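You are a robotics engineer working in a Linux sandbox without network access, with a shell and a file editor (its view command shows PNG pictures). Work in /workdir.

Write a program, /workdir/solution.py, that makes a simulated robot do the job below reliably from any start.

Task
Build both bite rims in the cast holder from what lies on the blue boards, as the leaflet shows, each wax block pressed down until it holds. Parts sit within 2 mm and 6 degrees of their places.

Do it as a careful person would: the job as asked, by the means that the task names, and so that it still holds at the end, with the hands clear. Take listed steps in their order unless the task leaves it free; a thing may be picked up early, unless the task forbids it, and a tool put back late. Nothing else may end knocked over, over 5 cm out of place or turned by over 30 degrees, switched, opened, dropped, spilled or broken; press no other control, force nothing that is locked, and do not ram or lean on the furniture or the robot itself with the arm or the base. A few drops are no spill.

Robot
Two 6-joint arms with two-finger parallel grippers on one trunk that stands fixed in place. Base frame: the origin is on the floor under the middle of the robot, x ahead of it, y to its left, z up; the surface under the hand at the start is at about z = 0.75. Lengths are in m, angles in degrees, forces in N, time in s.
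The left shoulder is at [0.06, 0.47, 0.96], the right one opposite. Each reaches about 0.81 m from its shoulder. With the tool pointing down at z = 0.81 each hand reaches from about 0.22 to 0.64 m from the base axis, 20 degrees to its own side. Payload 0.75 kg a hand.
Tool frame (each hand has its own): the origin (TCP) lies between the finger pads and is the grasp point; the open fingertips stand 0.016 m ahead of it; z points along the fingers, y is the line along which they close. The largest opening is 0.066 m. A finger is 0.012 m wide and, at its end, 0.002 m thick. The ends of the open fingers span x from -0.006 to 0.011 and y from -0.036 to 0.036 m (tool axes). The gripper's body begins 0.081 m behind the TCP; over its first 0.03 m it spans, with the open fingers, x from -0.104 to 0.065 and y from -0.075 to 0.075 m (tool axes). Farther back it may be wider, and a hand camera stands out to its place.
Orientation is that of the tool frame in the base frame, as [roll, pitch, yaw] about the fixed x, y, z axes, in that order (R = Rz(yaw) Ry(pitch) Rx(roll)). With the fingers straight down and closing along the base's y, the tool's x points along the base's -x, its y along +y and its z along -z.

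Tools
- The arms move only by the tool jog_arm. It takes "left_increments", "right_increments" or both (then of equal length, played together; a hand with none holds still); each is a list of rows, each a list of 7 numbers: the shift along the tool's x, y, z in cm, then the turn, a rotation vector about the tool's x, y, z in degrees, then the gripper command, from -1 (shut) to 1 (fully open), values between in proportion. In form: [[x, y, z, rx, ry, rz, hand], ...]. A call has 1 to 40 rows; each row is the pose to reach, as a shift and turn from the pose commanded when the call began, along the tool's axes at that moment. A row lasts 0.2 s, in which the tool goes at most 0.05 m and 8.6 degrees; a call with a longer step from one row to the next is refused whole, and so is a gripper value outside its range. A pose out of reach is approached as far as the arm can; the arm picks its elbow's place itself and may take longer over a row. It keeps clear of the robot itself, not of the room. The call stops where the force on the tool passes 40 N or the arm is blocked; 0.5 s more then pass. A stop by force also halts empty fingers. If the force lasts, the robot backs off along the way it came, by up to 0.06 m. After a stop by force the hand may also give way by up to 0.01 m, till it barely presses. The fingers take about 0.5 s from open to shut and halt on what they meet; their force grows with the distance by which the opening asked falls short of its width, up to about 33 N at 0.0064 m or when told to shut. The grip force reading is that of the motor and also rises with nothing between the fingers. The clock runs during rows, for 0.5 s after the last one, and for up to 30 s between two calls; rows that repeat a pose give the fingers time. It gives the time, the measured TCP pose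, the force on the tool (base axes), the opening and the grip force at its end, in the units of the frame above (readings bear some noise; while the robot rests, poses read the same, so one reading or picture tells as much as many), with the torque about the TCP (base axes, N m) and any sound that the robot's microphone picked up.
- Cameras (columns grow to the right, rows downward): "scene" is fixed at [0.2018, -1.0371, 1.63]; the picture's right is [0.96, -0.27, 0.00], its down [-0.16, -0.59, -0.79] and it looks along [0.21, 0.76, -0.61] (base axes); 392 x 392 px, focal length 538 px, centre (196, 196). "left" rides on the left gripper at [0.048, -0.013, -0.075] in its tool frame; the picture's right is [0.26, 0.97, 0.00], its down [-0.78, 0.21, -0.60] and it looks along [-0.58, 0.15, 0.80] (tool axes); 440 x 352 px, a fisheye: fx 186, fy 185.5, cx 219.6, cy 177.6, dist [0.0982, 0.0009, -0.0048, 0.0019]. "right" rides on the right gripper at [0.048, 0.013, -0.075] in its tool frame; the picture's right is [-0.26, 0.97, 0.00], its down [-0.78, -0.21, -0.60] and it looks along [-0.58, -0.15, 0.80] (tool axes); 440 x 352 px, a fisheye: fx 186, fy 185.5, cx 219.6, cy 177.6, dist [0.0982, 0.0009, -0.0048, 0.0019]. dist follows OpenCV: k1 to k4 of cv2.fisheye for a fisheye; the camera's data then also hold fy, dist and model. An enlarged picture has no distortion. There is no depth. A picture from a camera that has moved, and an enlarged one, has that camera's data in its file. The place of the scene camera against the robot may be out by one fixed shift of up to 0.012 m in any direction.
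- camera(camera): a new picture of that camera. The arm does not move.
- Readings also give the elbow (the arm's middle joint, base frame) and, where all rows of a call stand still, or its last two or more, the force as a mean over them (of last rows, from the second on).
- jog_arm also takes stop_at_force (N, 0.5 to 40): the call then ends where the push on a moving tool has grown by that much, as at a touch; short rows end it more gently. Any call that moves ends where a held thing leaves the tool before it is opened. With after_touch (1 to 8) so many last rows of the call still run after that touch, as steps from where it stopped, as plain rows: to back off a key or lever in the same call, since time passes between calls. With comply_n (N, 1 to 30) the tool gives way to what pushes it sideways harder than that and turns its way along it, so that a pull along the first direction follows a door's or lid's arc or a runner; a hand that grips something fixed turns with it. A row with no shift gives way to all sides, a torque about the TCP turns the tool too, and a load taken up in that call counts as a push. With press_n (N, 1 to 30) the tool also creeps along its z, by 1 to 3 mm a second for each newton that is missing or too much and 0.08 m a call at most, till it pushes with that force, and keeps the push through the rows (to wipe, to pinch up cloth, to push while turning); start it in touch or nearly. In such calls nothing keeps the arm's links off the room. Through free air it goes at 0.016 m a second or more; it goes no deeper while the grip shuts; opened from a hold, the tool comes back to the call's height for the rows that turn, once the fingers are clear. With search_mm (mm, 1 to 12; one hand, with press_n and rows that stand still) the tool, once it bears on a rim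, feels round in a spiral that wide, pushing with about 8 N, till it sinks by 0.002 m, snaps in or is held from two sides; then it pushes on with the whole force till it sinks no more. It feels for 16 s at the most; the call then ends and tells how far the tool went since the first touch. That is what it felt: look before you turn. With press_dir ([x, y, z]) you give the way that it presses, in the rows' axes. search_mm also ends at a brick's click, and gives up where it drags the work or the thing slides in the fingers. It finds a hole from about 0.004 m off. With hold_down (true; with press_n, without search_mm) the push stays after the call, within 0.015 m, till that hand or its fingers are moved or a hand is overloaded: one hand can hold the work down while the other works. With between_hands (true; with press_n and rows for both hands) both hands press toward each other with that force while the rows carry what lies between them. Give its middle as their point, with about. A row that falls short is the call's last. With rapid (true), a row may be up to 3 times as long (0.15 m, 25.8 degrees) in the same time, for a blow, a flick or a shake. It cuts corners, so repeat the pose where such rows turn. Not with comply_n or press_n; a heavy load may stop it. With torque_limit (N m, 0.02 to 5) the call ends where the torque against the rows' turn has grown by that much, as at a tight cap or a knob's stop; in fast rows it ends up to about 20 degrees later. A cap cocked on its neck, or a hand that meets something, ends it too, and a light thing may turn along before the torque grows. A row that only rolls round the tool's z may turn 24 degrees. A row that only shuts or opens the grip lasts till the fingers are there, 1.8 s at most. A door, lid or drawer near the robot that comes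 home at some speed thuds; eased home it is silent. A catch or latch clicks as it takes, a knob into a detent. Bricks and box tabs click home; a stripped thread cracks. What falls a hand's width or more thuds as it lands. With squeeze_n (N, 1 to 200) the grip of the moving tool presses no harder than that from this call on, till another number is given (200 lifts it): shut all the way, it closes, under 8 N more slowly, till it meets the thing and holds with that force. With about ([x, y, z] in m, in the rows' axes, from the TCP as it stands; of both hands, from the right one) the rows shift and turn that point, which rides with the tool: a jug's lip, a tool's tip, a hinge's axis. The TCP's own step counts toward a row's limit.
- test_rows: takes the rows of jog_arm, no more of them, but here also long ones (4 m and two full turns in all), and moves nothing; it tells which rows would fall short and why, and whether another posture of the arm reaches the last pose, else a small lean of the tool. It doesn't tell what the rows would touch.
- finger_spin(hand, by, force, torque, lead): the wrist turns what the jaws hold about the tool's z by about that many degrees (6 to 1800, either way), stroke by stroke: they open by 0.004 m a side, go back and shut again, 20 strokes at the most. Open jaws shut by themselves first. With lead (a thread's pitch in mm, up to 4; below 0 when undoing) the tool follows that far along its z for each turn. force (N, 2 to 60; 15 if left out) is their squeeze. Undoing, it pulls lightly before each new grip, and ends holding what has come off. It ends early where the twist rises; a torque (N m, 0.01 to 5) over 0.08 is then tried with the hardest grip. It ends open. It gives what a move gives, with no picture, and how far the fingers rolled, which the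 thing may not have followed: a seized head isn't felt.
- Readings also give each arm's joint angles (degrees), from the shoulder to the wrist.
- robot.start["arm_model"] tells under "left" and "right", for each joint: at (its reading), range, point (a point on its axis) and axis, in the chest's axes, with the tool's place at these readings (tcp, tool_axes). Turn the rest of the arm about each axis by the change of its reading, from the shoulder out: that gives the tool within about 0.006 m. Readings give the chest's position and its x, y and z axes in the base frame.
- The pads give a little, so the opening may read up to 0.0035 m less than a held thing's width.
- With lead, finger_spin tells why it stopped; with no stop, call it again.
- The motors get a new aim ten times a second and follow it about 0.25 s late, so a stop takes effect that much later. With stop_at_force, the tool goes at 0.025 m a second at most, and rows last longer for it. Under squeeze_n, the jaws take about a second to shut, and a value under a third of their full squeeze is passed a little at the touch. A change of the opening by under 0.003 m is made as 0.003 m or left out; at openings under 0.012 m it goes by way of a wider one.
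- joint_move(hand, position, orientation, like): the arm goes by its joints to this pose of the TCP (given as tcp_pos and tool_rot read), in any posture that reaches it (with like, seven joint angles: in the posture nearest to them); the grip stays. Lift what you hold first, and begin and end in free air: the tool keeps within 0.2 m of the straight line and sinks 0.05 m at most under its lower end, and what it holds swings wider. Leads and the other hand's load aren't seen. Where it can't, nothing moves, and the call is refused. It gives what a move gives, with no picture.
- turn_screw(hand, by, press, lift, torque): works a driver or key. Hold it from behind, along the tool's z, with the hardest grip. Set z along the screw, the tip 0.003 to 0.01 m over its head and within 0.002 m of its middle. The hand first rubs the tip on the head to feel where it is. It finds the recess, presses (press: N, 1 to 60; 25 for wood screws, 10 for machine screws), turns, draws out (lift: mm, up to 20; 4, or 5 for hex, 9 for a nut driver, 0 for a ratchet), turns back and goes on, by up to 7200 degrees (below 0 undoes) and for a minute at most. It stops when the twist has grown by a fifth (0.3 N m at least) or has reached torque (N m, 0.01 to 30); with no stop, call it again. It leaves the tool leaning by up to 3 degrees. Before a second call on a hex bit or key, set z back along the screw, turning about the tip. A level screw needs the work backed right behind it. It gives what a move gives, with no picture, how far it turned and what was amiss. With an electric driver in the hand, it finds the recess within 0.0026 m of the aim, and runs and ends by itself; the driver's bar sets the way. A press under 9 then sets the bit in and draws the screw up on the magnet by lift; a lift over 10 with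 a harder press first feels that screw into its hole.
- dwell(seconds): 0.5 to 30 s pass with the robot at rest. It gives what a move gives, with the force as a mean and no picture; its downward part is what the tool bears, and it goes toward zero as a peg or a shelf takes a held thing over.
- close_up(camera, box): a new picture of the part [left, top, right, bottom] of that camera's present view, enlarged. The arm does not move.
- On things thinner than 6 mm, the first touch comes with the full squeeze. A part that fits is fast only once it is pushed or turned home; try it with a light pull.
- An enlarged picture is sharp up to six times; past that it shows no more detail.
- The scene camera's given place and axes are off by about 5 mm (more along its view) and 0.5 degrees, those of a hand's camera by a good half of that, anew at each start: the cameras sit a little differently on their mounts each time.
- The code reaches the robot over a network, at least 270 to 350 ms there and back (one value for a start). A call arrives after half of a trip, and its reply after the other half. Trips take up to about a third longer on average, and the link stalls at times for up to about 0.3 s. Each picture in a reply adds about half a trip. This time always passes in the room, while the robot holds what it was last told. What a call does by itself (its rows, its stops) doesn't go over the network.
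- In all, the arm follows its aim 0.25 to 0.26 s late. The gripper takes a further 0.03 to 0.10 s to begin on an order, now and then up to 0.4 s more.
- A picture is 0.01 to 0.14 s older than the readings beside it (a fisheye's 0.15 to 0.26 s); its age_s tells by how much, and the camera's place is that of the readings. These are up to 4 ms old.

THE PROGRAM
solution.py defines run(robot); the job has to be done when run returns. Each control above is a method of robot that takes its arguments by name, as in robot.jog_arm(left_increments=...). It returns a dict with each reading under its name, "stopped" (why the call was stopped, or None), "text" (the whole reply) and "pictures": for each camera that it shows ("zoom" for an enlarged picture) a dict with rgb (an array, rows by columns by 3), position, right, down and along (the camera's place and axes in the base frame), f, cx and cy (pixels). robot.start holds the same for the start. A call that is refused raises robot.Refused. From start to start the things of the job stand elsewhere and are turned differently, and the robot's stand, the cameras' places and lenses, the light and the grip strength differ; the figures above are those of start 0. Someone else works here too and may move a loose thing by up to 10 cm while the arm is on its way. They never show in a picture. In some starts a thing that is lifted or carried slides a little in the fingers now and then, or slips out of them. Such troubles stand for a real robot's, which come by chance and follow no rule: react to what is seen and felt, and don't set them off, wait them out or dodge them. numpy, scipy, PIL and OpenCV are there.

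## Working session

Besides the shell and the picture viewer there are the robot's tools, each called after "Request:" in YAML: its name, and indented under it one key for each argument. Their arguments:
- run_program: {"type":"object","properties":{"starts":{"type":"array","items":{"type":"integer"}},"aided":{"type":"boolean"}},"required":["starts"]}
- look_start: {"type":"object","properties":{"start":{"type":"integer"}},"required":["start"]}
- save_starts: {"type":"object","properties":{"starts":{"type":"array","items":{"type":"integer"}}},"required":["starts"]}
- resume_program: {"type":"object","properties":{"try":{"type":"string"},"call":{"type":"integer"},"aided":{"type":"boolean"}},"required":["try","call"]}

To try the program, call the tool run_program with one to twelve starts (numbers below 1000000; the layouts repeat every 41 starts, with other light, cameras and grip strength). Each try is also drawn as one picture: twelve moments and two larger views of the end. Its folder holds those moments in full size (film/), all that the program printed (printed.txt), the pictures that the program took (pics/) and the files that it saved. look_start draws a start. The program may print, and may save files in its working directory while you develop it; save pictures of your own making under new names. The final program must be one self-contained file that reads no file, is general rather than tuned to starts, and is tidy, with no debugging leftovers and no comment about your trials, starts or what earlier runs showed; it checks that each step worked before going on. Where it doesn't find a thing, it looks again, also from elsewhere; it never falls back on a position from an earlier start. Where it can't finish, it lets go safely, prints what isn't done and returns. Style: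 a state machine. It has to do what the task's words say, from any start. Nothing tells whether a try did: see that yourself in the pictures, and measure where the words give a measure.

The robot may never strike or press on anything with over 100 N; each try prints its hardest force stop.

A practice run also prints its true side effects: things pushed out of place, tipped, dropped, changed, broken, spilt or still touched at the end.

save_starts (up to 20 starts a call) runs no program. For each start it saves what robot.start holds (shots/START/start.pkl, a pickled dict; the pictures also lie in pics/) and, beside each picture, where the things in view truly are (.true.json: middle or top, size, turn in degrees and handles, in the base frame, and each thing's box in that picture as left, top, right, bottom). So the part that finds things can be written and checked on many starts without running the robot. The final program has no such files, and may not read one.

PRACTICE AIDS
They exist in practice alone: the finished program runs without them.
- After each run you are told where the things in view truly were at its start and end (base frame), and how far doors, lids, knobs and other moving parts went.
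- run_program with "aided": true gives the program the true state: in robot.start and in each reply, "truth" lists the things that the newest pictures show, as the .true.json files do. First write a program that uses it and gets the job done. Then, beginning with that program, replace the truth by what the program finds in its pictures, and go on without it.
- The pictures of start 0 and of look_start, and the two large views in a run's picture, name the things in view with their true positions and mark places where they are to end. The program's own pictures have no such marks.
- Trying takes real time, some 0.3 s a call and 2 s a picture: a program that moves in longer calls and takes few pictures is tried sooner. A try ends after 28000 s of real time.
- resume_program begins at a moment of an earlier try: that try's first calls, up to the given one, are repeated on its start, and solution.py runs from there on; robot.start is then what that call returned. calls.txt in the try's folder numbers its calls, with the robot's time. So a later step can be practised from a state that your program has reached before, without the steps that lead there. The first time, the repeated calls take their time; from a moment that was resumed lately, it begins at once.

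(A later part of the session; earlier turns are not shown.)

```bash
cd /workdir; wc -l src/*.py; cat src/0_head.py src/a_geometry.py src/b_mesh.py src/c_parts.py
```

```text
   11 src/0_head.py
   86 src/a_geometry.py
  112 src/b_mesh.py
  104 src/c_parts.py
   68 src/d_picture.py
  145 src/e_fit.py
  283 src/f_arm.py
  112 src/g_find.py
   52 src/h_calibrate.py
  384 src/i_parts.py
  114 src/j_plan.py
  357 src/k_job.py
 1828 total
import collections
import contextlib
import functools
import itertools
import math
from dataclasses import dataclass, field

import cv2
import numpy as np
from scipy.optimize import least_squares

# ------------------------------------------------------------------ geometry

MM = 1e-3
UP = np.array([0.0, 0.0, 1.0])


def rot(axis, degrees):
    """Rotation about x (0), y (1) or z (2)."""
    c, s = math.cos(math.radians(degrees)), math.sin(math.radians(degrees))
    return np.array(([[1, 0, 0], [0, c, -s], [0, s, c]],
                     [[c, 0, s], [0, 1, 0], [-s, 0, c]],
                     [[c, -s, 0], [s, c, 0], [0, 0, 1]])[axis], float)


def pose(position=(0, 0, 0), rotation=None):
    T = np.eye(4)
    T[:3, 3] = position
    if rotation is not None:
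        T[:3, :3] = rotation
    return T


def inv(T):
    return pose(-T[:3, :3].T @ T[:3, 3], T[:3, :3].T)


def apply(T, points):
    return np.asarray(points) @ T[:3, :3].T + T[:3, 3]


def apply_all(poses, points):
    return np.swapaxes(poses[..., :3, :3] @ np.transpose(points) + poses[..., :3, 3:], -1, -2)


def twist(T):
    """Shift and rotation vector (radians) of a pose."""
    return np.r_[T[:3, 3], cv2.Rodrigues(np.ascontiguousarray(T[:3, :3]))[0].ravel()]


def untwist(v):
    return pose(v[:3], cv2.Rodrigues(np.array(v[3:6], float))[0])


def shifted(T, shift):
    return pose(T[:3, 3] + shift, T[:3, :3])


def unit(v):
    return v / np.maximum(np.linalg.norm(v, axis=-1, keepdims=True), 1e-12)


def yaw_of(T):
    return math.degrees(math.atan2(T[1, 0] - T[0, 1], T[0, 0] + T[1, 1]))


def tilt_of(T):
    return math.degrees(math.acos(np.clip(T[2, 2], -1, 1)))


def toppled(T):
    return tilt_of(T) > 50


def angle_of(T):
    return math.degrees(math.acos(np.clip((np.trace(T[:3, :3]) - 1) / 2, -1, 1)))


def spread(shift_mm, turn_degrees):
    """Standard deviations of a pose, as a twist."""
    return np.r_[np.ones(3) * shift_mm * MM, np.radians(np.ones(3) * turn_degrees)]


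def within(shift_mm, turn_degrees):
    """The covariance of a pose with these standard deviations."""
    return np.diag(spread(shift_mm, turn_degrees) ** 2)


def adjoint(T):
    R, (x, y, z) = T[:3, :3], T[:3, 3]
    return np.block([[R, np.array([[0, -z, y], [z, 0, -x], [-y, x, 0]]) @ R], [np.zeros((3, 3)), R]])


def gap_between(A, B, point):
    """How far a point moves (mm) and how its frame turns (degrees) from pose A to pose B, in the room's axes."""
    return np.r_[(apply(B, point) - apply(A, point)) / MM, np.degrees(twist(B @ inv(A))[3:])]

# ------------------------------------------------------------------ meshes

class Shape:
    """Triangles that can hide things, and points on the edges that a camera can see."""

    SPACING = 2 * MM
    MARGINS = np.array([0, 2, 5])

    def __init__(self):
        self.triangles = np.zeros((0, 3, 3))
        self.ends = np.zeros((0, 2, 3))
        self.sides = np.zeros((0, 2, 3))
        self.sharp = np.zeros(0, bool)
        self.paint = np.zeros(0, "U8")

    def loft(self, sections, paint, crease=35, ring=False, smooth=False):
        """Adds the solid through these sections (mm). A smooth one has creases only at its ends."""
        sections = np.asarray(sections, float) * MM
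        n, k = sections.shape[:2]
        quads = [(i * k + j, i * k + (j + 1) % k, (i + 1) % n * k + (j + 1) % k, (i + 1) % n * k + j)
                 for i in range(n if ring else n - 1) for j in range(k)]
        for j in range(0 if ring else (k - 1) // 2):
            cap = (j, k - 1 - j, k - 2 - j, j + 1)
            quads += [cap, tuple((n - 1) * k + c for c in cap[::-1])]
        faces = np.array([t for a, b, c, d in quads for t in ((a, b, c), (a, c, d)) if len(set(t)) == 3])
        points = sections.reshape(-1, 3)
        if np.linalg.det(points[faces]).sum() < 0:
            faces = faces[:, ::-1]
        corners = points[faces]
        normals = unit(np.cross(corners[:, 1] - corners[:, 0], corners[:, 2] - corners[:, 0]))
        self.triangles = np.r_[self.triangles, corners]
        if paint:
            owner = {(f[i], f[(i + 1) % 3]): m for m, f in enumerate(faces) for i in range(3)}
            drawn = sorted({tuple(sorted((q[i - 1], q[i]))) for q in quads for i in range(4) if q[i - 1] != q[i]})
            edges = np.array([(a, b, owner[a, b], owner[b, a]) for a, b in drawn])
            sides = normals[edges[:, 2:]]
            sharp = (sides[:, 0] * sides[:, 1]).sum(1) < math.cos(math.radians(crease))
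            if smooth:
                sharp &= edges[:, 0] // k == edges[:, 1] // k
            self.add_edges(points[edges[:, :2]], sides, sharp, paint)
        return self

    def disc(self, x, y, z, radius, paint):
        """Adds a painted dot (mm); its rim counts as an outline seen from above."""
        a = np.linspace(0, 2 * np.pi, 25)
        rim = np.c_[x + radius * np.cos(a), y + radius * np.sin(a), z + 0 * a] * MM
        self.add_edges(np.stack([rim[:-1], rim[1:]], 1), np.tile([UP, -UP], (24, 1, 1)), np.zeros(24, bool), paint)
        return self

    @staticmethod
    def joined(pieces):
        """One shape made of others, each given with its pose."""
        whole = Shape()
        for shape, T in pieces:
            whole.triangles = np.r_[whole.triangles, apply(T, shape.triangles)]
            whole.add_edges(apply(T, shape.ends), shape.sides @ T[:3, :3].T, shape.sharp, shape.paint)
        return whole.done()

    def add_edges(self, ends, sides, sharp, paint):
        self.ends, self.sides = np.r_[self.ends, ends], np.r_[self.sides, sides]
        self.sharp, self.paint = np.r_[self.sharp, sharp], np.r_[self.paint, np.broadcast_to(paint, len(sharp))]

    def done(self, straight=False):
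        """Completes the shape. A straight one looks the same from both ends, and easily rolls on its side."""
        self.straight = straight
        run = self.ends[:, 1] - self.ends[:, 0]
        length = np.linalg.norm(run, axis=1)
        count = np.ceil(length / self.SPACING).astype(int)
        self.edge = np.repeat(np.arange(len(count)), count)
        self.share = np.concatenate([(np.arange(c) + 0.5) / c for c in count])
        self.points = self.ends[self.edge, 0] + run[self.edge] * self.share[:, None]
        self.steps = (run / count[:, None])[self.edge]
        self.corners = np.unique(self.triangles.reshape(-1, 3).round(6), axis=0)
        self.low, self.high = self.corners.min(0), self.corners.max(0)
        self.middle = (self.low + self.high) / 2
        return self

    def rolled(self, T, degrees):
        return T @ pose(self.middle, rot(1, degrees)) @ pose(-self.middle)

    def stood(self, R, spot):
        """The pose with this rotation in which the shape touches the ground with its middle over a spot."""
        return pose(spot - ((self.corners - self.middle) @ R[2]).min() * UP, R) @ pose(-self.middle)

    def laid(self, T, height):
        """The nearest pose in which the shape lies flat at this height."""
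        axis = abs(T[2, :3]).argmax()
        top = T[:3, axis] * np.sign(T[2, axis])
        righting = untwist(np.r_[0, 0, 0, unit(np.cross(top, UP)) * math.acos(min(top[2], 1))])
        return self.stood((righting @ T)[:3, :3], np.r_[apply(T, self.middle)[:2], height])

    def relief(self):
        """The shape's height over a millimetre grid: as it is, and widened by each of the margins."""
        origin = self.low[:2] - 8 * MM
        columns, rows = np.round((self.high - self.low)[:2] / MM).astype(int) + 17
        cells = origin + np.dstack(np.meshgrid(np.arange(columns), np.arange(rows))) * MM
        heights = np.full((rows, columns), -1, np.float32)
        for a, b, c in self.triangles:
            if np.cross(b - a, c - a)[2] > 1e-9:
                u, v = np.moveaxis((cells - a[:2]) @ np.linalg.inv([(b - a)[:2], (c - a)[:2]]), -1, 0)
                z = np.where((u >= 0) & (v >= 0) & (u + v <= 1), a[2] + u * (b - a)[2] + v * (c - a)[2], -1)
                heights = np.maximum(heights, z.astype(np.float32))
        discs = [cv2.getStructuringElement(cv2.MORPH_ELLIPSE, (2 * margin + 1,) * 2) for margin in self.MARGINS]
        return origin, np.dstack([cv2.dilate(heights, disc) for disc in discs])

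    def touches(self, points):
        """For each set of points in the shape's frame, and each margin: whether any point comes that near."""
        origin, heights = self.relief
        cell = np.clip(np.round((points[..., :2] - origin) / MM).astype(int), 0, np.array(heights.shape[1::-1]) - 1)
        return (points[..., 2:] < heights[cell[..., 1], cell[..., 0]] + 0.5 * MM * self.MARGINS).any(-2)


# ------------------------------------------------------------------ the things of the job
# Sizes are in mm. In each thing's own frame z is up from its underside and the arch's front lies toward -y.

LEG, ARCH_DEPTH, ARCH_ORIGIN, LEG_END = 19.4, 20.6, 0.5, 26
POCKET, POCKET_FLOOR, PLATE_LIFT, PLATE_HEIGHT = 45, 12, 15.4, 9.6
WHOLE_ARCH = np.linspace(0, 180, 19)


def mirrored(half):
    half = np.array(half, float)
    return np.r_[half, half[::-1] * [-1, 1]]


def level(outline, z):
    return np.c_[outline, np.full(len(outline), z)]


def inset(outline, by):
    run = unit(np.roll(outline, -1, 0) - outline)
    out = np.c_[run[:, 1], -run[:, 0]] * np.sign(cv2.contourArea(outline.astype(np.float32), True))
    before = np.roll(out, 1, 0)
    return outline - by * (out + before) / (1 + (out * before).sum(1, keepdims=True))


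def on_arch(angle):
    """A point of the arch's centre line and the outward direction there."""
    c, s = math.cos(math.radians(angle)), math.sin(math.radians(angle))
    return np.array([LEG * c, ARCH_ORIGIN - ARCH_DEPTH * s]), unit(np.array([ARCH_DEPTH * c, -LEG * s]))


def swept(profile, angles, legs=True):
    """Sections of a profile (outward, up) along the arch, and along the legs that join it."""
    stations = [on_arch(angle) for angle in angles]
    if legs and angles[0] == 0:
        stations.insert(0, (np.array([LEG, LEG_END]), stations[0][1]))
    if legs and angles[-1] == 180:
        stations.append((np.array([-LEG, LEG_END]), stations[-1][1]))
    return np.array([[(*(centre + out * r), z) for r, z in profile] for centre, out in stations])


def holder_shape():
    turn = np.radians(np.linspace(0, 90, 5))
    corner = np.c_[79.6 + 7.7 * np.cos(turn), 34.7 + 7.7 * np.sin(turn)]
    plate = mirrored(np.r_[corner[::-1], corner * [1, -1]])
    shape = Shape().loft([level(plate, 0), level(plate, POCKET_FLOOR - 0.2)], "metal", crease=40)
    wall = mirrored([(26.7, 33), (33, 26.7), (33, 0.6), (28.6, -15.8), (18.3, -27.2), (6.9, -31.8)])
    for x, paint in ((-POCKET, "mint"), (POCKET, "yellow")):
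        rim = wall + [x, 0]
        shape.loft([level(rim, 11.8), level(rim, 16), level(inset(rim, 2.6), 16), level(inset(rim, 2.9), 11.8)],
                   "black", crease=180, ring=True)
        shape.disc(x, 3.1, 11.8, 11, paint).disc(x - 16, -36.9, 11.8, 3.8, paint)
    return shape.done()


def cast_shape(paint, teeth):
    base = mirrored([(25, 29), (29, 25), (29, 0.8), (25, -14), (16, -24), (6.1, -28)])
    shape = Shape().loft([level(inset(base, 0.6), 0), level(base, 0.6), level(base, 13)], paint, crease=50)
    shape.loft(swept(mirrored([(8.7, 10), (3.7, 21.5), (2.5, 22.6)]), WHOLE_ARCH), paint, smooth=True)
    if teeth:
        shape.loft(swept(mirrored([(3.5, 20), (4, 28), (1.5, 32)]), np.linspace(43, 137, 7)), None)
    return shape.done()


def baseplate_shape(paint, palate):
    outside = mirrored([(8.6, 0), (6.6, PLATE_HEIGHT - 1), (5.7, PLATE_HEIGHT)])
    channel = np.r_[outside, mirrored([(6.8, 0), (4.9, PLATE_HEIGHT - 2)])[::-1]]
    shape = Shape()
    if palate:
        edge = swept([(-7.6, 0)], WHOLE_ARCH[::3])[:, 0, :2]
        shape.loft(swept(channel, WHOLE_ARCH), paint, smooth=True).loft([level(edge, 0.6), level(edge, 1.5)], paint)
    else:
        shape.loft(swept(channel, np.linspace(0, 44, 5)), paint, smooth=True)
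        shape.loft(swept(channel, np.linspace(136, 180, 5)), paint, smooth=True)
        shape.loft(swept([(-7, 0), (-4.8, 5.9), (-8.2, 5.9), (-9.6, 0)], np.linspace(44, 136, 9)), paint, smooth=True)
    return shape.done()


def curved_shape():
    profile = mirrored([(4.15, 0), (5.03, 1.5), (5.03, 11.1), (4.28, 12)])
    return Shape().loft(swept(profile, WHOLE_ARCH, legs=False), "red", crease=45).done()


def bar_shape(paint, length):
    outline = mirrored([(5.05, length / 2), (5.05, -length / 2)])
    face = inset(outline, 0.8)
    sections = [level(face, 0), level(outline, 0.8), level(outline, 11.2), level(face, 12)]
    return Shape().loft(sections, paint, crease=40).done(straight=True)


@functools.lru_cache(maxsize=None)
def fingers_shape(opening):
    """Both fingers in the tool's frame, this many mm apart."""
    shape, turn = Shape(), np.radians(np.arange(0, 360, 30))
    for side in (1, -1):
        tip = [(-1.5, 0.2, 16.3), (8.2, 0.2, 16.3), (8.2, 1.5, 16.3), (-1.5, 1.5, 16.3)]
        root = [(-27.7, 7.3, -58), (23.7, 7.3, -58), (23.7, 32.1, -58), (-27.7, 22, -58)]
        knuckle = [np.c_[22.3 + 5.6 * np.sin(turn), y + 0 * turn, -49.5 + 5.6 * np.cos(turn)] for y in (7.3, 25.1)]
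        for sections, paint in (([tip, root], "black"), (knuckle, None)):
            shape.loft((np.array(sections) + [0, opening / 2, 0]) * [1, side, 1], paint, crease=180)
    return shape.done()


HOLDER = holder_shape()
```

```bash
cd /workdir; cat src/d_picture.py src/e_fit.py
```

```text
# ------------------------------------------------------------------ pictures

# Each paint's hue (degrees), its least and greatest saturation, and how far it may stray from those.
PAINTS = {"red": (1, 0.48, 0.8, 0.09), "pink": (350, 0.24, 0.48, 0.08), "magenta": (323, 0.24, 0.65, 0.1),
          "brown": (22, 0.4, 0.75, 0.07), "yellow": (44, 0.24, 0.58, 0.07), "mint": (154, 0.24, 0.4, 0.08),
          "blue": (213, 0.38, 0.6, 0.1), "bench": (150, 0.04, 0.08, 0.07), "metal": (220, 0, 0.04, 0.1),
          "black": (0, 0, 0, 0.45)}


def ramp(value, start, end):
    return np.clip((value - start) / (end - start), 0, 1)


def likeness(colours, paint):
    """How well colours suit a paint, from 0 to 1. Overexposure bleaches a paint and shifts its hue."""
    hue, least, greatest, stray = PAINTS[paint]
    hsv = cv2.cvtColor(np.float32(colours / 255).reshape(-1, 1, 3), cv2.COLOR_RGB2HSV).reshape(colours.shape)
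    chroma, value = hsv[..., 1] * np.exp(1j * np.radians(hsv[..., 0] - hue)), hsv[..., 2]
    glare = ramp(value, 0.88, 1)
    off = abs(chroma - np.clip(chroma.real, least * (1 - 0.75 * glare), greatest))
    lit = {"black": ramp(value, 0.42, 0.25), "metal": ramp(value, 0.2, 0.4),
           "bench": ramp(value, 0.1, 0.18) * (1 - glare)}.get(paint, ramp(value, 0.08, 0.2))
    return lit / (1 + (off / stray) ** 4)


def painted(colours, shape):
    """How well colours suit any of a shape's paints."""
    return np.max([likeness(colours, paint) for paint in set(shape.paint)], axis=0)


def white_balance(shot):
    """Gains that make the fingers in a hand's picture as black as they are."""
    colours = shot["rgb"][130:300].reshape(-1, 3) + 1.0
    dark = colours[abs(colours.mean(1) - 45) < 25]
    return np.array([1.03, 1, 0.99]) / np.median(dark / dark[:, 1:2], axis=0)


class Picture:
    """A camera picture, plain or fisheye, with its colours balanced by `gain`, taken from the pose `T`."""

    def __init__(self, shot, gain=1.0, T=None):
        rgb = shot["rgb"].astype(np.float32)
        rgb *= 1 + (gain - 1) * ramp(rgb.max(2, keepdims=True), 255, 220)
        self.rgb = cv2.GaussianBlur(rgb, (0, 0), 0.7)
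        self.f, self.centre = shot["f"], np.array([shot["cx"], shot["cy"]]) - 0.5
        self.focal = np.array([shot["f"], shot.get("fy", shot["f"])])
        self.dist = shot.get("dist") if shot.get("model") == "fisheye" else None
        self.T = T

    def project(self, points):
        """Pixels of points given in the camera's frame."""
        side, depth = points[..., :2], points[..., 2:]
        if self.dist is None:
            return self.centre + self.focal * side / np.maximum(depth, 1e-4)
        angle = np.arctan2(np.linalg.norm(side, axis=-1, keepdims=True), depth)
        return self.centre + self.focal * unit(side) * angle * np.polyval([*self.dist[::-1], 1], angle ** 2)

    def shows(self, points, border=3):
        pixels = self.project(points)
        inside = ((pixels > border) & (pixels < np.array(self.rgb.shape[1::-1]) - 1 - border)).all(-1)
        return inside & (unit(points)[..., 2] > 0.47)

    def sample(self, grid):
        """Colours at a grid of points."""
        return cv2.remap(self.rgb, self.project(grid).astype(np.float32), None, cv2.INTER_LINEAR,
                         borderMode=cv2.BORDER_REPLICATE)


# ------------------------------------------------------------------ fitting shapes to edges

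@dataclass(eq=False)
class Body:
    """A shape and its pose in the camera's frame. A fixed one only hides others.

    A fit tells the length of edge in view, the share of it that was found, and a merit that also counts how closely."""
    shape: Shape
    T: np.ndarray
    fixed: bool = False
    seen: float = 0.0
    score: float = 0.0
    merit: float = 0.0


@dataclass
class Link:
    """Expects `body` at `offset` in the frame of `anchor` (None: the camera), with the covariance `doubt`."""
    anchor: Body
    body: Body
    offset: np.ndarray
    doubt: np.ndarray


def hidden(points, triangles, margin=0.5 * MM):
    """Which points (camera frame) lie behind one of the triangles."""
    a, b, c = triangles.astype(np.float32).transpose(1, 0, 2)
    normal = np.cross(b - a, c - a)
    reach = (normal * a).sum(1)
    front = reach < 0
    a, b, c, normal, reach = a[front], b[front], c[front], normal[front], reach[front]
    near = (points - margin * unit(points)).astype(np.float32)
    behind = near @ normal.T < reach
    for p, q in ((a, b), (b, c), (c, a)):
        behind &= near @ np.cross(p, q).T <= 0
    return behind.any(1)


class Outline:
    """The visible edge points of a body, each with the line across the edge along which to search."""

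    def __init__(self, body, triangles, pictures):
        shape, T = body.shape, body.T
        facing = np.einsum("nij,nj->ni", shape.sides, inv(T)[:3, 3] - shape.ends[:, 0]) > 0
        contour = facing[:, 0] != facing[:, 1]
        index = np.flatnonzero((contour | (shape.sharp & facing.all(1)))[shape.edge])
        points = apply(T, shape.points[index])
        across = np.cross(unit(points), shape.steps[index] @ T[:3, :3].T)
        length = np.linalg.norm(across, axis=1)
        across = unit(across) * np.where(facing[shape.edge[index], 0], 1, -1)[:, None]
        source = np.full(len(index), -1)
        for n, picture in sorted(enumerate(pictures), key=lambda item: item[1].f):
            source[picture.shows(points)] = n
        keep = (source >= 0) & (length > 0.2 * MM)
        keep[keep] = ~hidden(points[keep] + 0.15 * MM * across[keep], triangles)
        self.body, self.index, self.source = body, index[keep], source[keep]
        self.points, self.across, self.length = points[keep], across[keep], length[keep]
        edge = shape.edge[self.index]
        self.contour, self.paint = contour[edge], shape.paint[edge]
        self.foot = self.contour & ((shape.sides[edge] @ (pictures[0].T @ T)[2, :3]).min(1) < -0.6)

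    def scan(self, pictures, reach):
        """Rates every place on the search lines as the edge: a step in colour, with the body's paint inside.

        The paint counts less at a body's foot, where a glossy flank mirrors the ground."""
        self.pixel = np.linalg.norm(self.points, axis=1) / np.array([p.f for p in pictures])[self.source]
        step = np.maximum(0.7 * self.pixel, reach / 24)
        half = min(int(reach / step.min()), 24) + 5
        self.offsets = step[:, None] * np.arange(-half, half + 1)
        lines = self.points[:, None] + self.offsets[..., None] * self.across[:, None]
        colours = np.zeros(lines.shape, np.float32)
        for n, picture in enumerate(pictures):
            if (self.source == n).any():
                colours[self.source == n] = picture.sample(lines[self.source == n])
        own = np.zeros(self.offsets.shape, np.float32)
        for paint in set(self.paint):
            own[self.paint == paint] = likeness(colours[self.paint == paint], paint)
        light = np.log(colours + 20)
        change = np.roll(light, -1, 1) - np.roll(light, 1, 1)
        grey = change.mean(2, keepdims=True)
        slope = np.sqrt(grey[..., 0] ** 2 + 3 * ((change - grey) ** 2).sum(2))
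        before, after = np.roll(slope, 1, 1), np.roll(slope, -1, 1)
        peak = (slope >= before) & (slope > after)
        self.offsets += peak * step[:, None] * 0.5 * (after - before) / np.maximum(2 * slope - before - after, 1e-6)
        inside = np.maximum(np.roll(own, 2, 1), np.roll(own, 3, 1))
        outside = np.minimum(np.roll(own, -2, 1), np.roll(own, -3, 1))
        inside = np.maximum(inside, 0.4 * self.foot[:, None])
        fits = inside * np.where(self.contour[:, None], 1 - 0.75 * outside, 0.6 * outside)
        self.rating = peak * slope ** 2 / (slope ** 2 + 0.12 ** 2) * (0.02 + fits)
        self.rating[:, :3] = self.rating[:, -3:] = 0

    def misses(self, width):
        """How far each point is from its likeliest edge now, how sure that edge is, and its variance."""
        now = apply(self.body.T, self.body.shape.points[self.index])
        gap = self.offsets - ((now - self.points) * self.across).sum(1, keepdims=True)
        odds = self.rating * np.exp(-0.5 * (gap / np.hypot(width, 0.6 * self.pixel[:, None])) ** 2)
        total = odds.sum(1) + 1e-9
        miss = (odds * gap).sum(1) / total
        variance = (odds * (gap - miss[:, None]) ** 2).sum(1) / total
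        return miss, total / (total + 0.15), variance + (0.15 * MM) ** 2 + (0.4 * self.pixel) ** 2 + (width / 4) ** 2

    def equations(self, width):
        miss, sure, variance = self.misses(width)
        across = self.across @ self.body.T[:3, :3]
        slopes = np.c_[across, np.cross(self.body.shape.points[self.index], across)]
        return slopes, miss, sure / variance * self.length / (6 * MM)


def fit(pictures, bodies, links, widths=(2, 1, 0.5, 0.3)):
    """Moves the free bodies until their edges lie on those in the pictures, searching ever nearer (mm)."""
    free = [body for body in bodies if not body.fixed]
    slot = {body: slice(6 * n, 6 * n + 6) for n, body in enumerate(free)}
    for width in np.array(widths) * MM:
        triangles = np.concatenate([apply(body.T, body.shape.triangles) for body in bodies])
        outlines = [Outline(body, triangles, pictures) for body in free]
        outlines = [outline for outline in outlines if len(outline.index) > 3]
        for outline in outlines:
            outline.scan(pictures, 2.5 * width)
        for _ in range(4):
            H, g = np.diag(np.tile(spread(100, 90) ** -2, len(free))), np.zeros(6 * len(free))
            for outline in outlines:
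                slopes, miss, weight = outline.equations(width)
                H[slot[outline.body], slot[outline.body]] += slopes.T * weight @ slopes
                g[slot[outline.body]] += slopes.T @ (weight * miss)
            for link in links:
                between = link.body.T if link.anchor is None else inv(link.anchor.T) @ link.body.T
                slopes = np.zeros((6, len(g)))
                if link.body in slot:
                    slopes[:, slot[link.body]] = np.eye(6)
                if link.anchor in slot:
                    slopes[:, slot[link.anchor]] = -adjoint(inv(between))
                weighted = np.linalg.solve(link.doubt, slopes).T
                H += weighted @ slopes
                g -= weighted @ twist(inv(link.offset) @ between)
            change = np.linalg.solve(H, g)
            for body in free:
                body.T = body.T @ untwist(change[slot[body]])
    for outline in outlines:
        body, weight = outline.body, outline.length * np.where(outline.contour & ~outline.foot, 1, 0.5)
        miss, sure, _ = outline.misses(0.3 * MM)
        body.seen, body.score = weight.sum(), np.average(sure, weights=weight)
        body.merit = body.score - 0.5 * math.sqrt(np.average(miss ** 2, weights=weight * sure)) / MM
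    return outlines
```

```bash
cd /workdir; cat src/f_arm.py src/g_find.py
```

```text
# ------------------------------------------------------------------ arms

UPPER_ARM, FOREARM, HAND = np.array([0.05955, 0, 0.3]), 0.3, 0.19974
DOWN = rot(0, 180)
TIP = np.array([3.3, 0, 16.3]) * MM
WIDEST, FULL_SQUEEZE = 66 * MM, 200
BODY = np.array([(x, y, z) for z in (-0.081, -0.111)
                 for x, half in ((0.065, 0.03), (0.02, 0.075), (-0.03, 0.075), (-0.067, 0.04), (-0.104, 0.03))
                 for y in np.linspace(-half, half, 5 if z > -0.1 else 2)] + [(0, 0, -HAND)])
TABLE, BOARD = 0.75, 8 * MM
CRUISE, CARRY = TABLE + 0.095, TABLE + 0.065
SURELY_FREE = 0.61


class Setback(Exception):
    """A step did not work out as planned."""


class Lost(Setback):
    """A part is not where it was expected."""


class Upset(Setback):
    """The holder, or something built on it, is no longer where it was."""


def fingertips(opening):
    return np.array([TIP + [0, side * opening / 2, 0] for side in (1, -1)])


def forward(q):
    """The tool's pose in the shoulder's frame."""
    R = rot(2, q[0]) @ rot(1, q[1])
    elbow = R @ UPPER_ARM
    R = R @ rot(1, q[2])
    wrist = elbow + FOREARM * R[:, 2]
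    R = R @ rot(2, q[3]) @ rot(1, q[4]) @ rot(2, q[5])
    return pose(wrist + HAND * R[:, 2], R)


def inverse(T):
    """Joint angles for one or many tool poses in the shoulder's frame."""
    R = T[..., :3, :3]
    x, y, z = np.moveaxis(T[..., :3, 3] - HAND * R[..., 2], -1, 0)
    upper, crank = np.linalg.norm(UPPER_ARM), math.atan2(UPPER_ARM[0], UPPER_ARM[2])
    bend = np.arccos(np.clip((x * x + y * y + z * z - upper ** 2 - FOREARM ** 2) / (2 * upper * FOREARM), -1, 1))
    waist = np.arctan2(y, x)
    rise = np.arctan2(np.hypot(x, y), z) - np.arctan2(FOREARM * np.sin(bend), upper + FOREARM * np.cos(bend))
    along = np.stack([np.cos(waist) * np.sin(rise + bend), np.sin(waist) * np.sin(rise + bend),
                      np.cos(rise + bend)], -1)
    side = np.stack([-np.sin(waist), np.cos(waist), 0 * waist], -1)
    M = np.stack([np.cross(side, along), side, along], -2) @ R
    return np.degrees(np.stack([waist, rise - crank, bend + crank, np.arctan2(M[..., 1, 2], M[..., 0, 2]),
                                np.arccos(np.clip(M[..., 2, 2], -1, 1)), np.arctan2(M[..., 2, 1], -M[..., 2, 0])], -1))


def strain(q):
    """How awkward one or many postures are; infinite beyond the limits."""
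    low, high = np.array([-100, -70, 35, -125, 12, -168]), np.array([100, 65, 162, 125, 118, 168])
    easy_low, easy_high = np.array([-90, -55, 62, -100, 30, -138]), np.array([90, 55, 138, 100, 105, 138])
    cost = (((q - np.clip(q, easy_low, easy_high)) / 12) ** 2).sum(-1)
    return np.where(((q > low) & (q < high)).all(-1), cost, np.inf)


def steps_between(A, B, shift, turn):
    between = inv(A) @ B
    return max(math.ceil(np.linalg.norm(between[:3, 3]) / shift), math.ceil(angle_of(between) / turn), 1)


class Arm:
    """One arm with its hand and camera. Poses are true ones: the readings corrected by `errors`."""

    ERROR_SPREAD = np.r_[0.5, 0.5, 0.5, 2.5, 1.2, 3, spread([6, 6, 4], 0.5), spread(3.5, 0.25)]
    FRICTION = np.array([0.12, 0.95, 0.32, 0.16, 0.18, 0.1])
    STIFFNESS = np.array([6.0, 4.6, 4.0, 1.2, 1.6, 0.5])
    SCATTER = np.array([0.55, 0.55, 0.55, 0.12, 0.12, 0.12])

    def __init__(self, robot, side):
        self.robot, self.side = robot, side
        self.sign = 1 if side == "left" else -1
        self.shoulder = pose(np.add(robot.start["arm_model"][side]["point"][1], robot.start["chest position"]))
        self.errors = np.zeros(18)
        self.friction = np.array([self.FRICTION, self.FRICTION])
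        shot = robot.start["pictures"][side]
        self.gain, self.fisheye = white_balance(shot), Picture(shot)
        self.opening, self.aim, self.snapped = WIDEST, None, False
        self.read(robot.start)
        u, _, vt = np.linalg.svd(np.c_[shot["right"], shot["down"], shot["along"]])
        self.mount = inv(self.measured) @ pose(shot["position"], u @ vt)

    def read(self, reply):
        roll, pitch, yaw = reply[f"{self.side}_tool_rot"]
        self.measured = pose(reply[f"{self.side}_tcp_pos"], rot(2, yaw) @ rot(1, pitch) @ rot(0, roll))
        self.q = inverse(inv(self.shoulder) @ self.measured)
        self.width, self.reply = reply[f"{self.side}_grip_width"], reply
        self.snapped |= any(line.startswith("heard") and "snap" in line for line in reply["text"].splitlines())

    # -- geometry

    def tool(self, q=None):
        return self.shoulder @ untwist(self.errors[6:12]) @ forward((self.q if q is None else q) + self.errors[:6])

    def lens(self):
        """The camera's pose in the tool's frame."""
        return self.mount @ untwist(self.errors[12:])

    def camera(self, q=None):
        return self.tool(q) @ self.lens()

    def joints(self, T):
        return inverse(inv(self.shoulder @ untwist(self.errors[6:12])) @ T) - self.errors[:6]

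    def jacobian(self, point):
        """Shift of a point of the tool (mm) and its turn (degrees), for one degree of each joint."""
        T = self.tool()
        nudged = [self.tool(self.q + 0.01 * axis) for axis in np.eye(6)]
        return np.array([gap_between(T, U, point) for U in nudged]).T / 0.01

    def hull(self):
        return np.r_[BODY, fingertips(self.width)]

    def clearance(self, tools, opening):
        """How far the hand keeps from the robot's beam and from this arm's pedestal, at one or many tool poses."""
        balls = np.array([(*point, 0.013) for point in BODY] + [
            (0, side * (opening / 2 + out), z, radius)
            for side in (1, -1) for out, z, radius in ((0.002, 0, 0.03), (0.012, -0.03, 0.037))])
        x, y, z = np.moveaxis(apply_all(tools, balls[:, :3]) - self.shoulder[:3, 3], -1, 0)
        blocks = (x - 0.105, z + 0.137), (np.hypot(x, y) - 0.091, z + 0.07)
        distances = [np.hypot(np.maximum(out, 0), np.maximum(up, 0)) for out, up in blocks]
        return (np.minimum(*distances) - balls[:, 3]).min(-1)

    def give(self, point):
        """How far the joints give way (degrees), and a point of the tool (mm), when it presses down with one newton."""
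        rise = self.jacobian(point)[2]
        joints = MM * np.degrees(rise) / self.STIFFNESS
        return joints, rise @ joints

    def fingers(self):
        return Body(fingers_shape(round(self.width / MM)), inv(self.lens()), fixed=True)

    # -- moving

    def sync(self):
        """Makes the commanded pose a known one: the present."""
        reading, T = self.reply, self.measured
        self.read(self.robot.joint_move(hand=self.side, position=reading[f"{self.side}_tcp_pos"],
                                        orientation=reading[f"{self.side}_tool_rot"],
                                        like=reading[f"{self.side}_joint angles"]))
        self.aim = T

    @staticmethod
    def sag(q):
        """How far the commands must lie from a posture to bear the arm's weight there."""
        T, lowered = forward(np.r_[0, q[1:]]), forward(np.r_[0, q[1:]] + [0, 0, 0, 0, 90, 0])
        roll = math.sin(math.radians(q[1] + q[2])) * math.sin(math.radians(q[3])) * math.sin(math.radians(q[4]))
        return np.array([0, -2.2 * T[0, 3], -0.48, 0.55 * roll, 0.4 * lowered[2, 2], 0])

    def command(self):
        return inverse(inv(self.shoulder) @ self.aim)

    def play(self, commands, **options):
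        """Sends joint commands as rows of tool poses."""
        poses, last = [], self.command()
        for command in commands:
            count = steps_between(forward(last), forward(command), 0.04, 7.5)
            poses += [self.shoulder @ forward(q) for q in np.linspace(last, command, count + 1)[1:]]
            last = command
        grip = float(np.interp(self.opening / MM, [0, 26, 66], [-1, -0.2, 1]))
        for first in range(0, len(poses), 40):
            batch = poses[first:first + 40]
            rows = [(twist(inv(self.aim) @ T) / spread(10, 1)).tolist() + [grip] for T in batch]
            self.read(self.robot.jog_arm(**{f"{self.side}_increments": rows}, **options))
            trouble = self.reply["stopped"] or ("out of reach" in self.reply["text"] and "out of reach")
            self.aim = self.measured if trouble else batch[-1]
            if trouble:
                raise Setback(f"the {self.side} arm was stopped: {trouble}")

    def follow(self, path, learn=False):
        """Follows joint postures, commanding each joint as far ahead as its friction holds it back."""
        commands, last = [], self.q
        for q in path:
            way = np.sign(q - last) * (abs(q - self.q) > 0.05)
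            commands.append(q + self.sag(q) + way * np.where(way > 0, *self.friction))
            last = q
        self.play(commands + [commands[-1]] * 2 + [last + self.sag(last)])
        if learn:
            short = np.clip(way * (last - self.q), -0.3, 0.3)
            self.friction += 0.2 * short * [way > 0, way < 0]
            self.friction = np.clip(self.friction, 0.2 * self.FRICTION, 2.5 * self.FRICTION)

    def line(self, A, B, step):
        """Postures along the straight way between two tool poses."""
        turn = twist(inv(A) @ B) * [0, 0, 0, 1, 1, 1]
        return [self.joints(shifted(A @ untwist(share * turn), share * (B - A)[:3, 3]))
                for share in np.linspace(0, 1, steps_between(A, B, step, 5) + 1)[1:]]

    def slide(self, T):
        """Goes straight to a tool pose; downward the more slowly, the shorter the way and the stiffer the arm."""
        drop = (self.tool() - T)[2, 3] / MM
        step = min(1 + drop / 6, 12 * self.give(TIP)[1], 10) if drop > 0 else 10
        self.follow(self.line(self.tool(), T, step * MM))

    def travel(self, T, load=np.zeros((0, 3)), headroom=lambda points: CRUISE):
        """Goes up, across and down to a tool pose, no farther out than it starts or ends."""
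        hull, start = np.r_[self.hull(), load], self.tool()
        outmost = max(apply(start, hull)[:, 0].max(), apply(T, hull)[:, 0].max(), SURELY_FREE)

        def clear(U):
            points = apply(U, hull)
            lift = (headroom(points) - points[:, 2]).max()
            return shifted(U, [min(outmost - points[:, 0].max(), 0), 0, max(lift, 0)])

        first, last = self.joints(clear(start)), self.joints(clear(T))
        count = max(math.ceil((abs(last - first) / [3, 3, 4, 6, 6, 7]).max()), 1)
        across = [self.joints(clear(self.tool(q))) for q in np.linspace(first, last, count + 1)[1:]]
        self.follow(self.line(start, clear(start), 0.015) + across + self.line(clear(T), T, 0.015))

    def correction(self, T, point, weights):
        """The joint change toward a tool pose that leaves the least error, given that each moved joint adds some."""
        J, gap = self.jacobian(point), gap_between(self.tool(), T, point) * weights
        scatter = np.c_[np.linalg.solve(J, np.diag(self.SCATTER)), np.diag(0.04 + 0.1 * self.FRICTION)]
        options = []
        for moved in itertools.product((0, 1), repeat=6):
            used = J * weights[:, None] * moved
            change = np.linalg.solve(used.T @ used + 0.002 * np.eye(6), used.T @ gap)
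            options.append((((gap - used @ change) ** 2).sum() + 0.6 * ((used @ scatter) ** 2).sum(), change))
        return min(options[1:], key=lambda option: option[0])[1]

    def settle(self, T, point=TIP, tolerance=0.7, tries=10):
        """Corrects until a point of the tool is within so many mm of where the tool pose puts it, if it can."""
        weights = np.array([1, 1, 0.5, 0.3, 0.3, 0.45])
        for attempt in range(tries + 1):
            error = np.linalg.norm(gap_between(self.tool(), T, point) * weights)
            if error < tolerance * (1 + attempt / tries) or attempt == tries:
                return error
            self.follow([self.q + self.correction(T, point, weights)], learn=True)

    def press(self, point, forces):
        """Pushes a point of the tool straight down, with one force (N) after another until a snap, then eases off."""
        newton = -self.give(point)[0]
        lead = np.where(newton > 0, *self.friction) * np.clip(50 * newton, -1, 1)
        touch, last = self.q + self.sag(self.q) + lead, 0
        for force in forces:
            if not self.snapped:
                self.play([touch + push * newton for push in (*range(last + 4, force, 4), force, force, force)])
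                last = force
        self.play([touch + last / 2 * newton] + [touch] * 2)

    def grip(self, opening, squeeze=FULL_SQUEEZE):
        self.opening = min(opening, WIDEST)
        self.play([self.command()] * (4 if squeeze == FULL_SQUEEZE else 7), squeeze_n=squeeze)

    def park(self):
        self.travel(pose([0.3, self.sign * 0.47, 1.0], rot(2, 180) @ DOWN))

    # -- looking

    def picture(self):
        return Picture(self.robot.camera(camera=self.side)["pictures"][self.side], self.gain, self.camera())

    def close_up(self, points):
        """An enlarged picture of these points of the room."""
        pixels = self.fisheye.project(apply(inv(self.camera()), points))
        size = np.array(self.fisheye.rgb.shape[1::-1])
        half = np.clip(np.ptp(pixels, axis=0).max() / 2 + 14, 40, 120)
        middle = np.clip((pixels.min(0) + pixels.max(0)) / 2, half + size * 0.04, size * 0.96 - half)
        box = [int(edge) for edge in (*(middle - half), *(middle + half))]
        return Picture(self.robot.close_up(camera=self.side, box=box)["pictures"]["zoom"], self.gain, self.camera())

    def view(self, target, outmost, distance, spin=0, sway=0):
        """A tool pose, no farther out than `outmost`, from which the camera sees the target past the fingers."""
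        x, y, _ = target - self.shoulder[:3, 3]
        gaze = unit(np.array([-0.2, 0.05 * self.sign, 1]))
        options = []
        for lean in range(-20, 56, 5):
            R = rot(2, math.degrees(math.atan2(y, x)) + 180) @ rot(1, lean) @ rot(0, sway) @ DOWN @ rot(2, spin)
            T = pose(target - R @ (distance * gaze + self.lens()[:3, 3]), R)
            points = apply(T, self.hull())
            if points[:, 2].min() > TABLE + 0.08 and points[:, 0].max() < outmost and self.clearance(T, WIDEST) > 0.015:
                options.append((strain(self.joints(T)) + (lean / 20) ** 2, T))
        cost, T = min(options, key=lambda option: option[0], default=(np.inf, None))
        return T if np.isfinite(cost) else None

# ------------------------------------------------------------------ finding things

class PlanView:
    """A picture redrawn as seen from straight above, true to scale at the height of `centre`."""

    def __init__(self, picture, blinds, centre, half, pixel):
        ticks = np.arange(-round(half / pixel), round(half / pixel) + 1) * pixel
        self.grid = centre + np.dstack([*np.meshgrid(ticks, ticks), np.zeros((len(ticks),) * 2)])
        points = apply(inv(picture.T), self.grid)
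        self.pixel, self.rgb = pixel, picture.sample(points)
        covered = hidden(points[::2, ::2].reshape(-1, 3), apply(blinds.T, blinds.shape.triangles))
        covered = cv2.resize(covered.reshape(points[::2, ::2].shape[:2]).astype(np.uint8), points.shape[:2])
        self.valid = picture.shows(points) & ~cv2.dilate(covered, np.ones((7, 7))).astype(bool)

    def stamp(self, polygons, half):
        """A mask that holds these polygons, given about its middle."""
        half = round(half / self.pixel)
        mask = np.zeros((2 * half + 1,) * 2, np.uint8)
        for polygon in np.round((polygons[..., :2] / self.pixel + half) * 16).astype(np.int32):
            cv2.fillConvexPoly(mask, polygon, 255, cv2.LINE_8, 4)
        return mask.astype(np.float32) / 255

    def best_matches(self, evidence, templates):
        """For each template, its best rating and the place of that."""
        for template in templates:
            rating = cv2.filter2D(evidence * self.valid, -1, template, borderType=cv2.BORDER_CONSTANT)
            place = np.unravel_index(rating.argmax(), rating.shape)
            yield rating[place], self.grid[place]


def guess_holder(picture, blinds, centre):
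    """Likely poses of the holder, from the two dark rims of its pockets."""
    top = 15 * MM
    view = PlanView(picture, blinds, np.r_[centre[:2], TABLE + top], 0.22, 2 * MM)
    light = np.log(view.rgb.mean(2) + 20)
    dark = np.minimum(cv2.morphologyEx(light, cv2.MORPH_BLACKHAT, np.ones((6, 6))), 0.6)
    rims = HOLDER.triangles[(HOLDER.triangles[:, :, 2] > top).all(1)]
    yaws = np.arange(0, 360, 5)
    masks = [view.stamp(rims @ rot(2, yaw).T, 0.1) for yaw in yaws]
    templates = [cv2.GaussianBlur(mask, (0, 0), 0.8) - cv2.GaussianBlur(mask, (0, 0), 4) for mask in masks]
    matches = list(view.best_matches(dark, templates))
    ratings = np.array([rating for rating, _ in matches])
    best = ratings.argmax()
    opposite = np.where(abs((yaws - yaws[best]) % 360 - 180) < 20, ratings, -np.inf).argmax()
    return [pose(matches[n][1] - top * UP, rot(2, yaws[n])) for n in (best, opposite)]


def guess_part(shape, picture, blinds, centre, half):
    """Likely poses of a part, from the patches of its paint: a few turns for each patch."""
    width = (shape.high - shape.low)[:2].mean()
    view = PlanView(picture, blinds, centre, half, 2 * MM)
    evidence = painted(view.rgb, shape) * view.valid
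    patch = (cv2.GaussianBlur(evidence, (0, 0), 0.35 * width / view.pixel)
             - cv2.GaussianBlur(evidence, (0, 0), 0.7 * width / view.pixel))
    peaks = (patch == cv2.dilate(patch, np.ones((9, 9)))) & (patch > 0.04)
    for spot in view.grid[peaks][np.argsort(-patch[peaks])[:3]]:
        near = PlanView(picture, blinds, spot, 0.8 * width + 12 * MM, width / 36)
        sight = (spot - picture.T[:3, 3]) / (spot - picture.T[:3, 3])[2]
        yaws = np.arange(0, 360, 10)
        templates = []
        for yaw in yaws:
            corners = (shape.triangles - shape.middle) @ rot(2, yaw).T
            mask = near.stamp(corners - corners[..., 2:] * sight, width + 6 * MM)
            templates.append((1.6 * mask - 0.6 * cv2.dilate(mask, np.ones((7, 7)))) / mask.sum())
        matches = list(near.best_matches(painted(near.rgb, shape), templates))
        ratings = np.array([rating for rating, _ in matches])
        tops = [n for n in np.argsort(-ratings) if ratings[n] >= max(ratings[n - 1], ratings[n - len(yaws) + 1])]
        if ratings.max() > 0.25:
            yield [pose(matches[n][1], rot(2, yaws[n])) @ pose(-shape.middle)
                   for n in tops[:5] if ratings[n] > 0.85 * ratings.max()]


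def silhouette(picture, body):
    filled = np.zeros(picture.rgb.shape[:2], np.uint8)
    for corners in apply(body.T, body.shape.triangles):
        cv2.fillConvexPoly(filled, np.clip(picture.project(corners), -999, 999).round().astype(np.int32), 1)
    return filled


def coverage(picture, body, blinds):
    """How much of a body's outline is filled with its paint, and how much of a band just outside it."""
    inside, free = silhouette(picture, body), silhouette(picture, blinds) == 0
    band = np.ones((2 * round(2 * MM * picture.f / np.linalg.norm(body.T[:3, 3])) + 1,) * 2)
    ring = (cv2.dilate(inside, band) > cv2.dilate(inside, np.ones((3, 3)))) & free
    own = painted(picture.rgb, body.shape)
    inside = (inside > 0) & free
    return own[inside].sum() / (inside.sum() + 1), own[ring].sum() / (ring.sum() + 1)


ROUGH, FINE = (3, 2, 1.2, 0.6, 0.3), (1.5, 0.8, 0.4, 0.3)


def best_fit(pictures, shape, guesses, blinds, doubt):
    """Fits a shape from each guess (room poses) and returns the body that suits the pictures best."""
    bodies = [Body(shape, inv(pictures[0].T) @ guess) for guess in guesses]
    for body in bodies:
        fit(pictures, [body, blinds], [Link(None, body, body.T, doubt)], ROUGH)
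    return max(bodies, key=lambda body: body.score)


def sight_part(shape, arm, picture, centre, half):
    """Yields the rating and room pose of each likely part of this shape in an enlarged picture."""
    fingers = arm.fingers()
    for guesses in guess_part(shape, picture, fingers, centre, half):
        if shape.straight:
            guesses.append(shape.rolled(guesses[0], 90))
        body = best_fit([picture], shape, guesses, fingers, within([5, 5, 3], [8, 8, 10]))
        inside, ring = coverage(picture, body, fingers)
        T = picture.T @ body.T
        if picture.shows(apply(body.T, shape.corners)).all():
            yield body.score * (inside - 0.5 * ring), shape.rolled(T, -90) if shape.straight and toppled(T) else T
```

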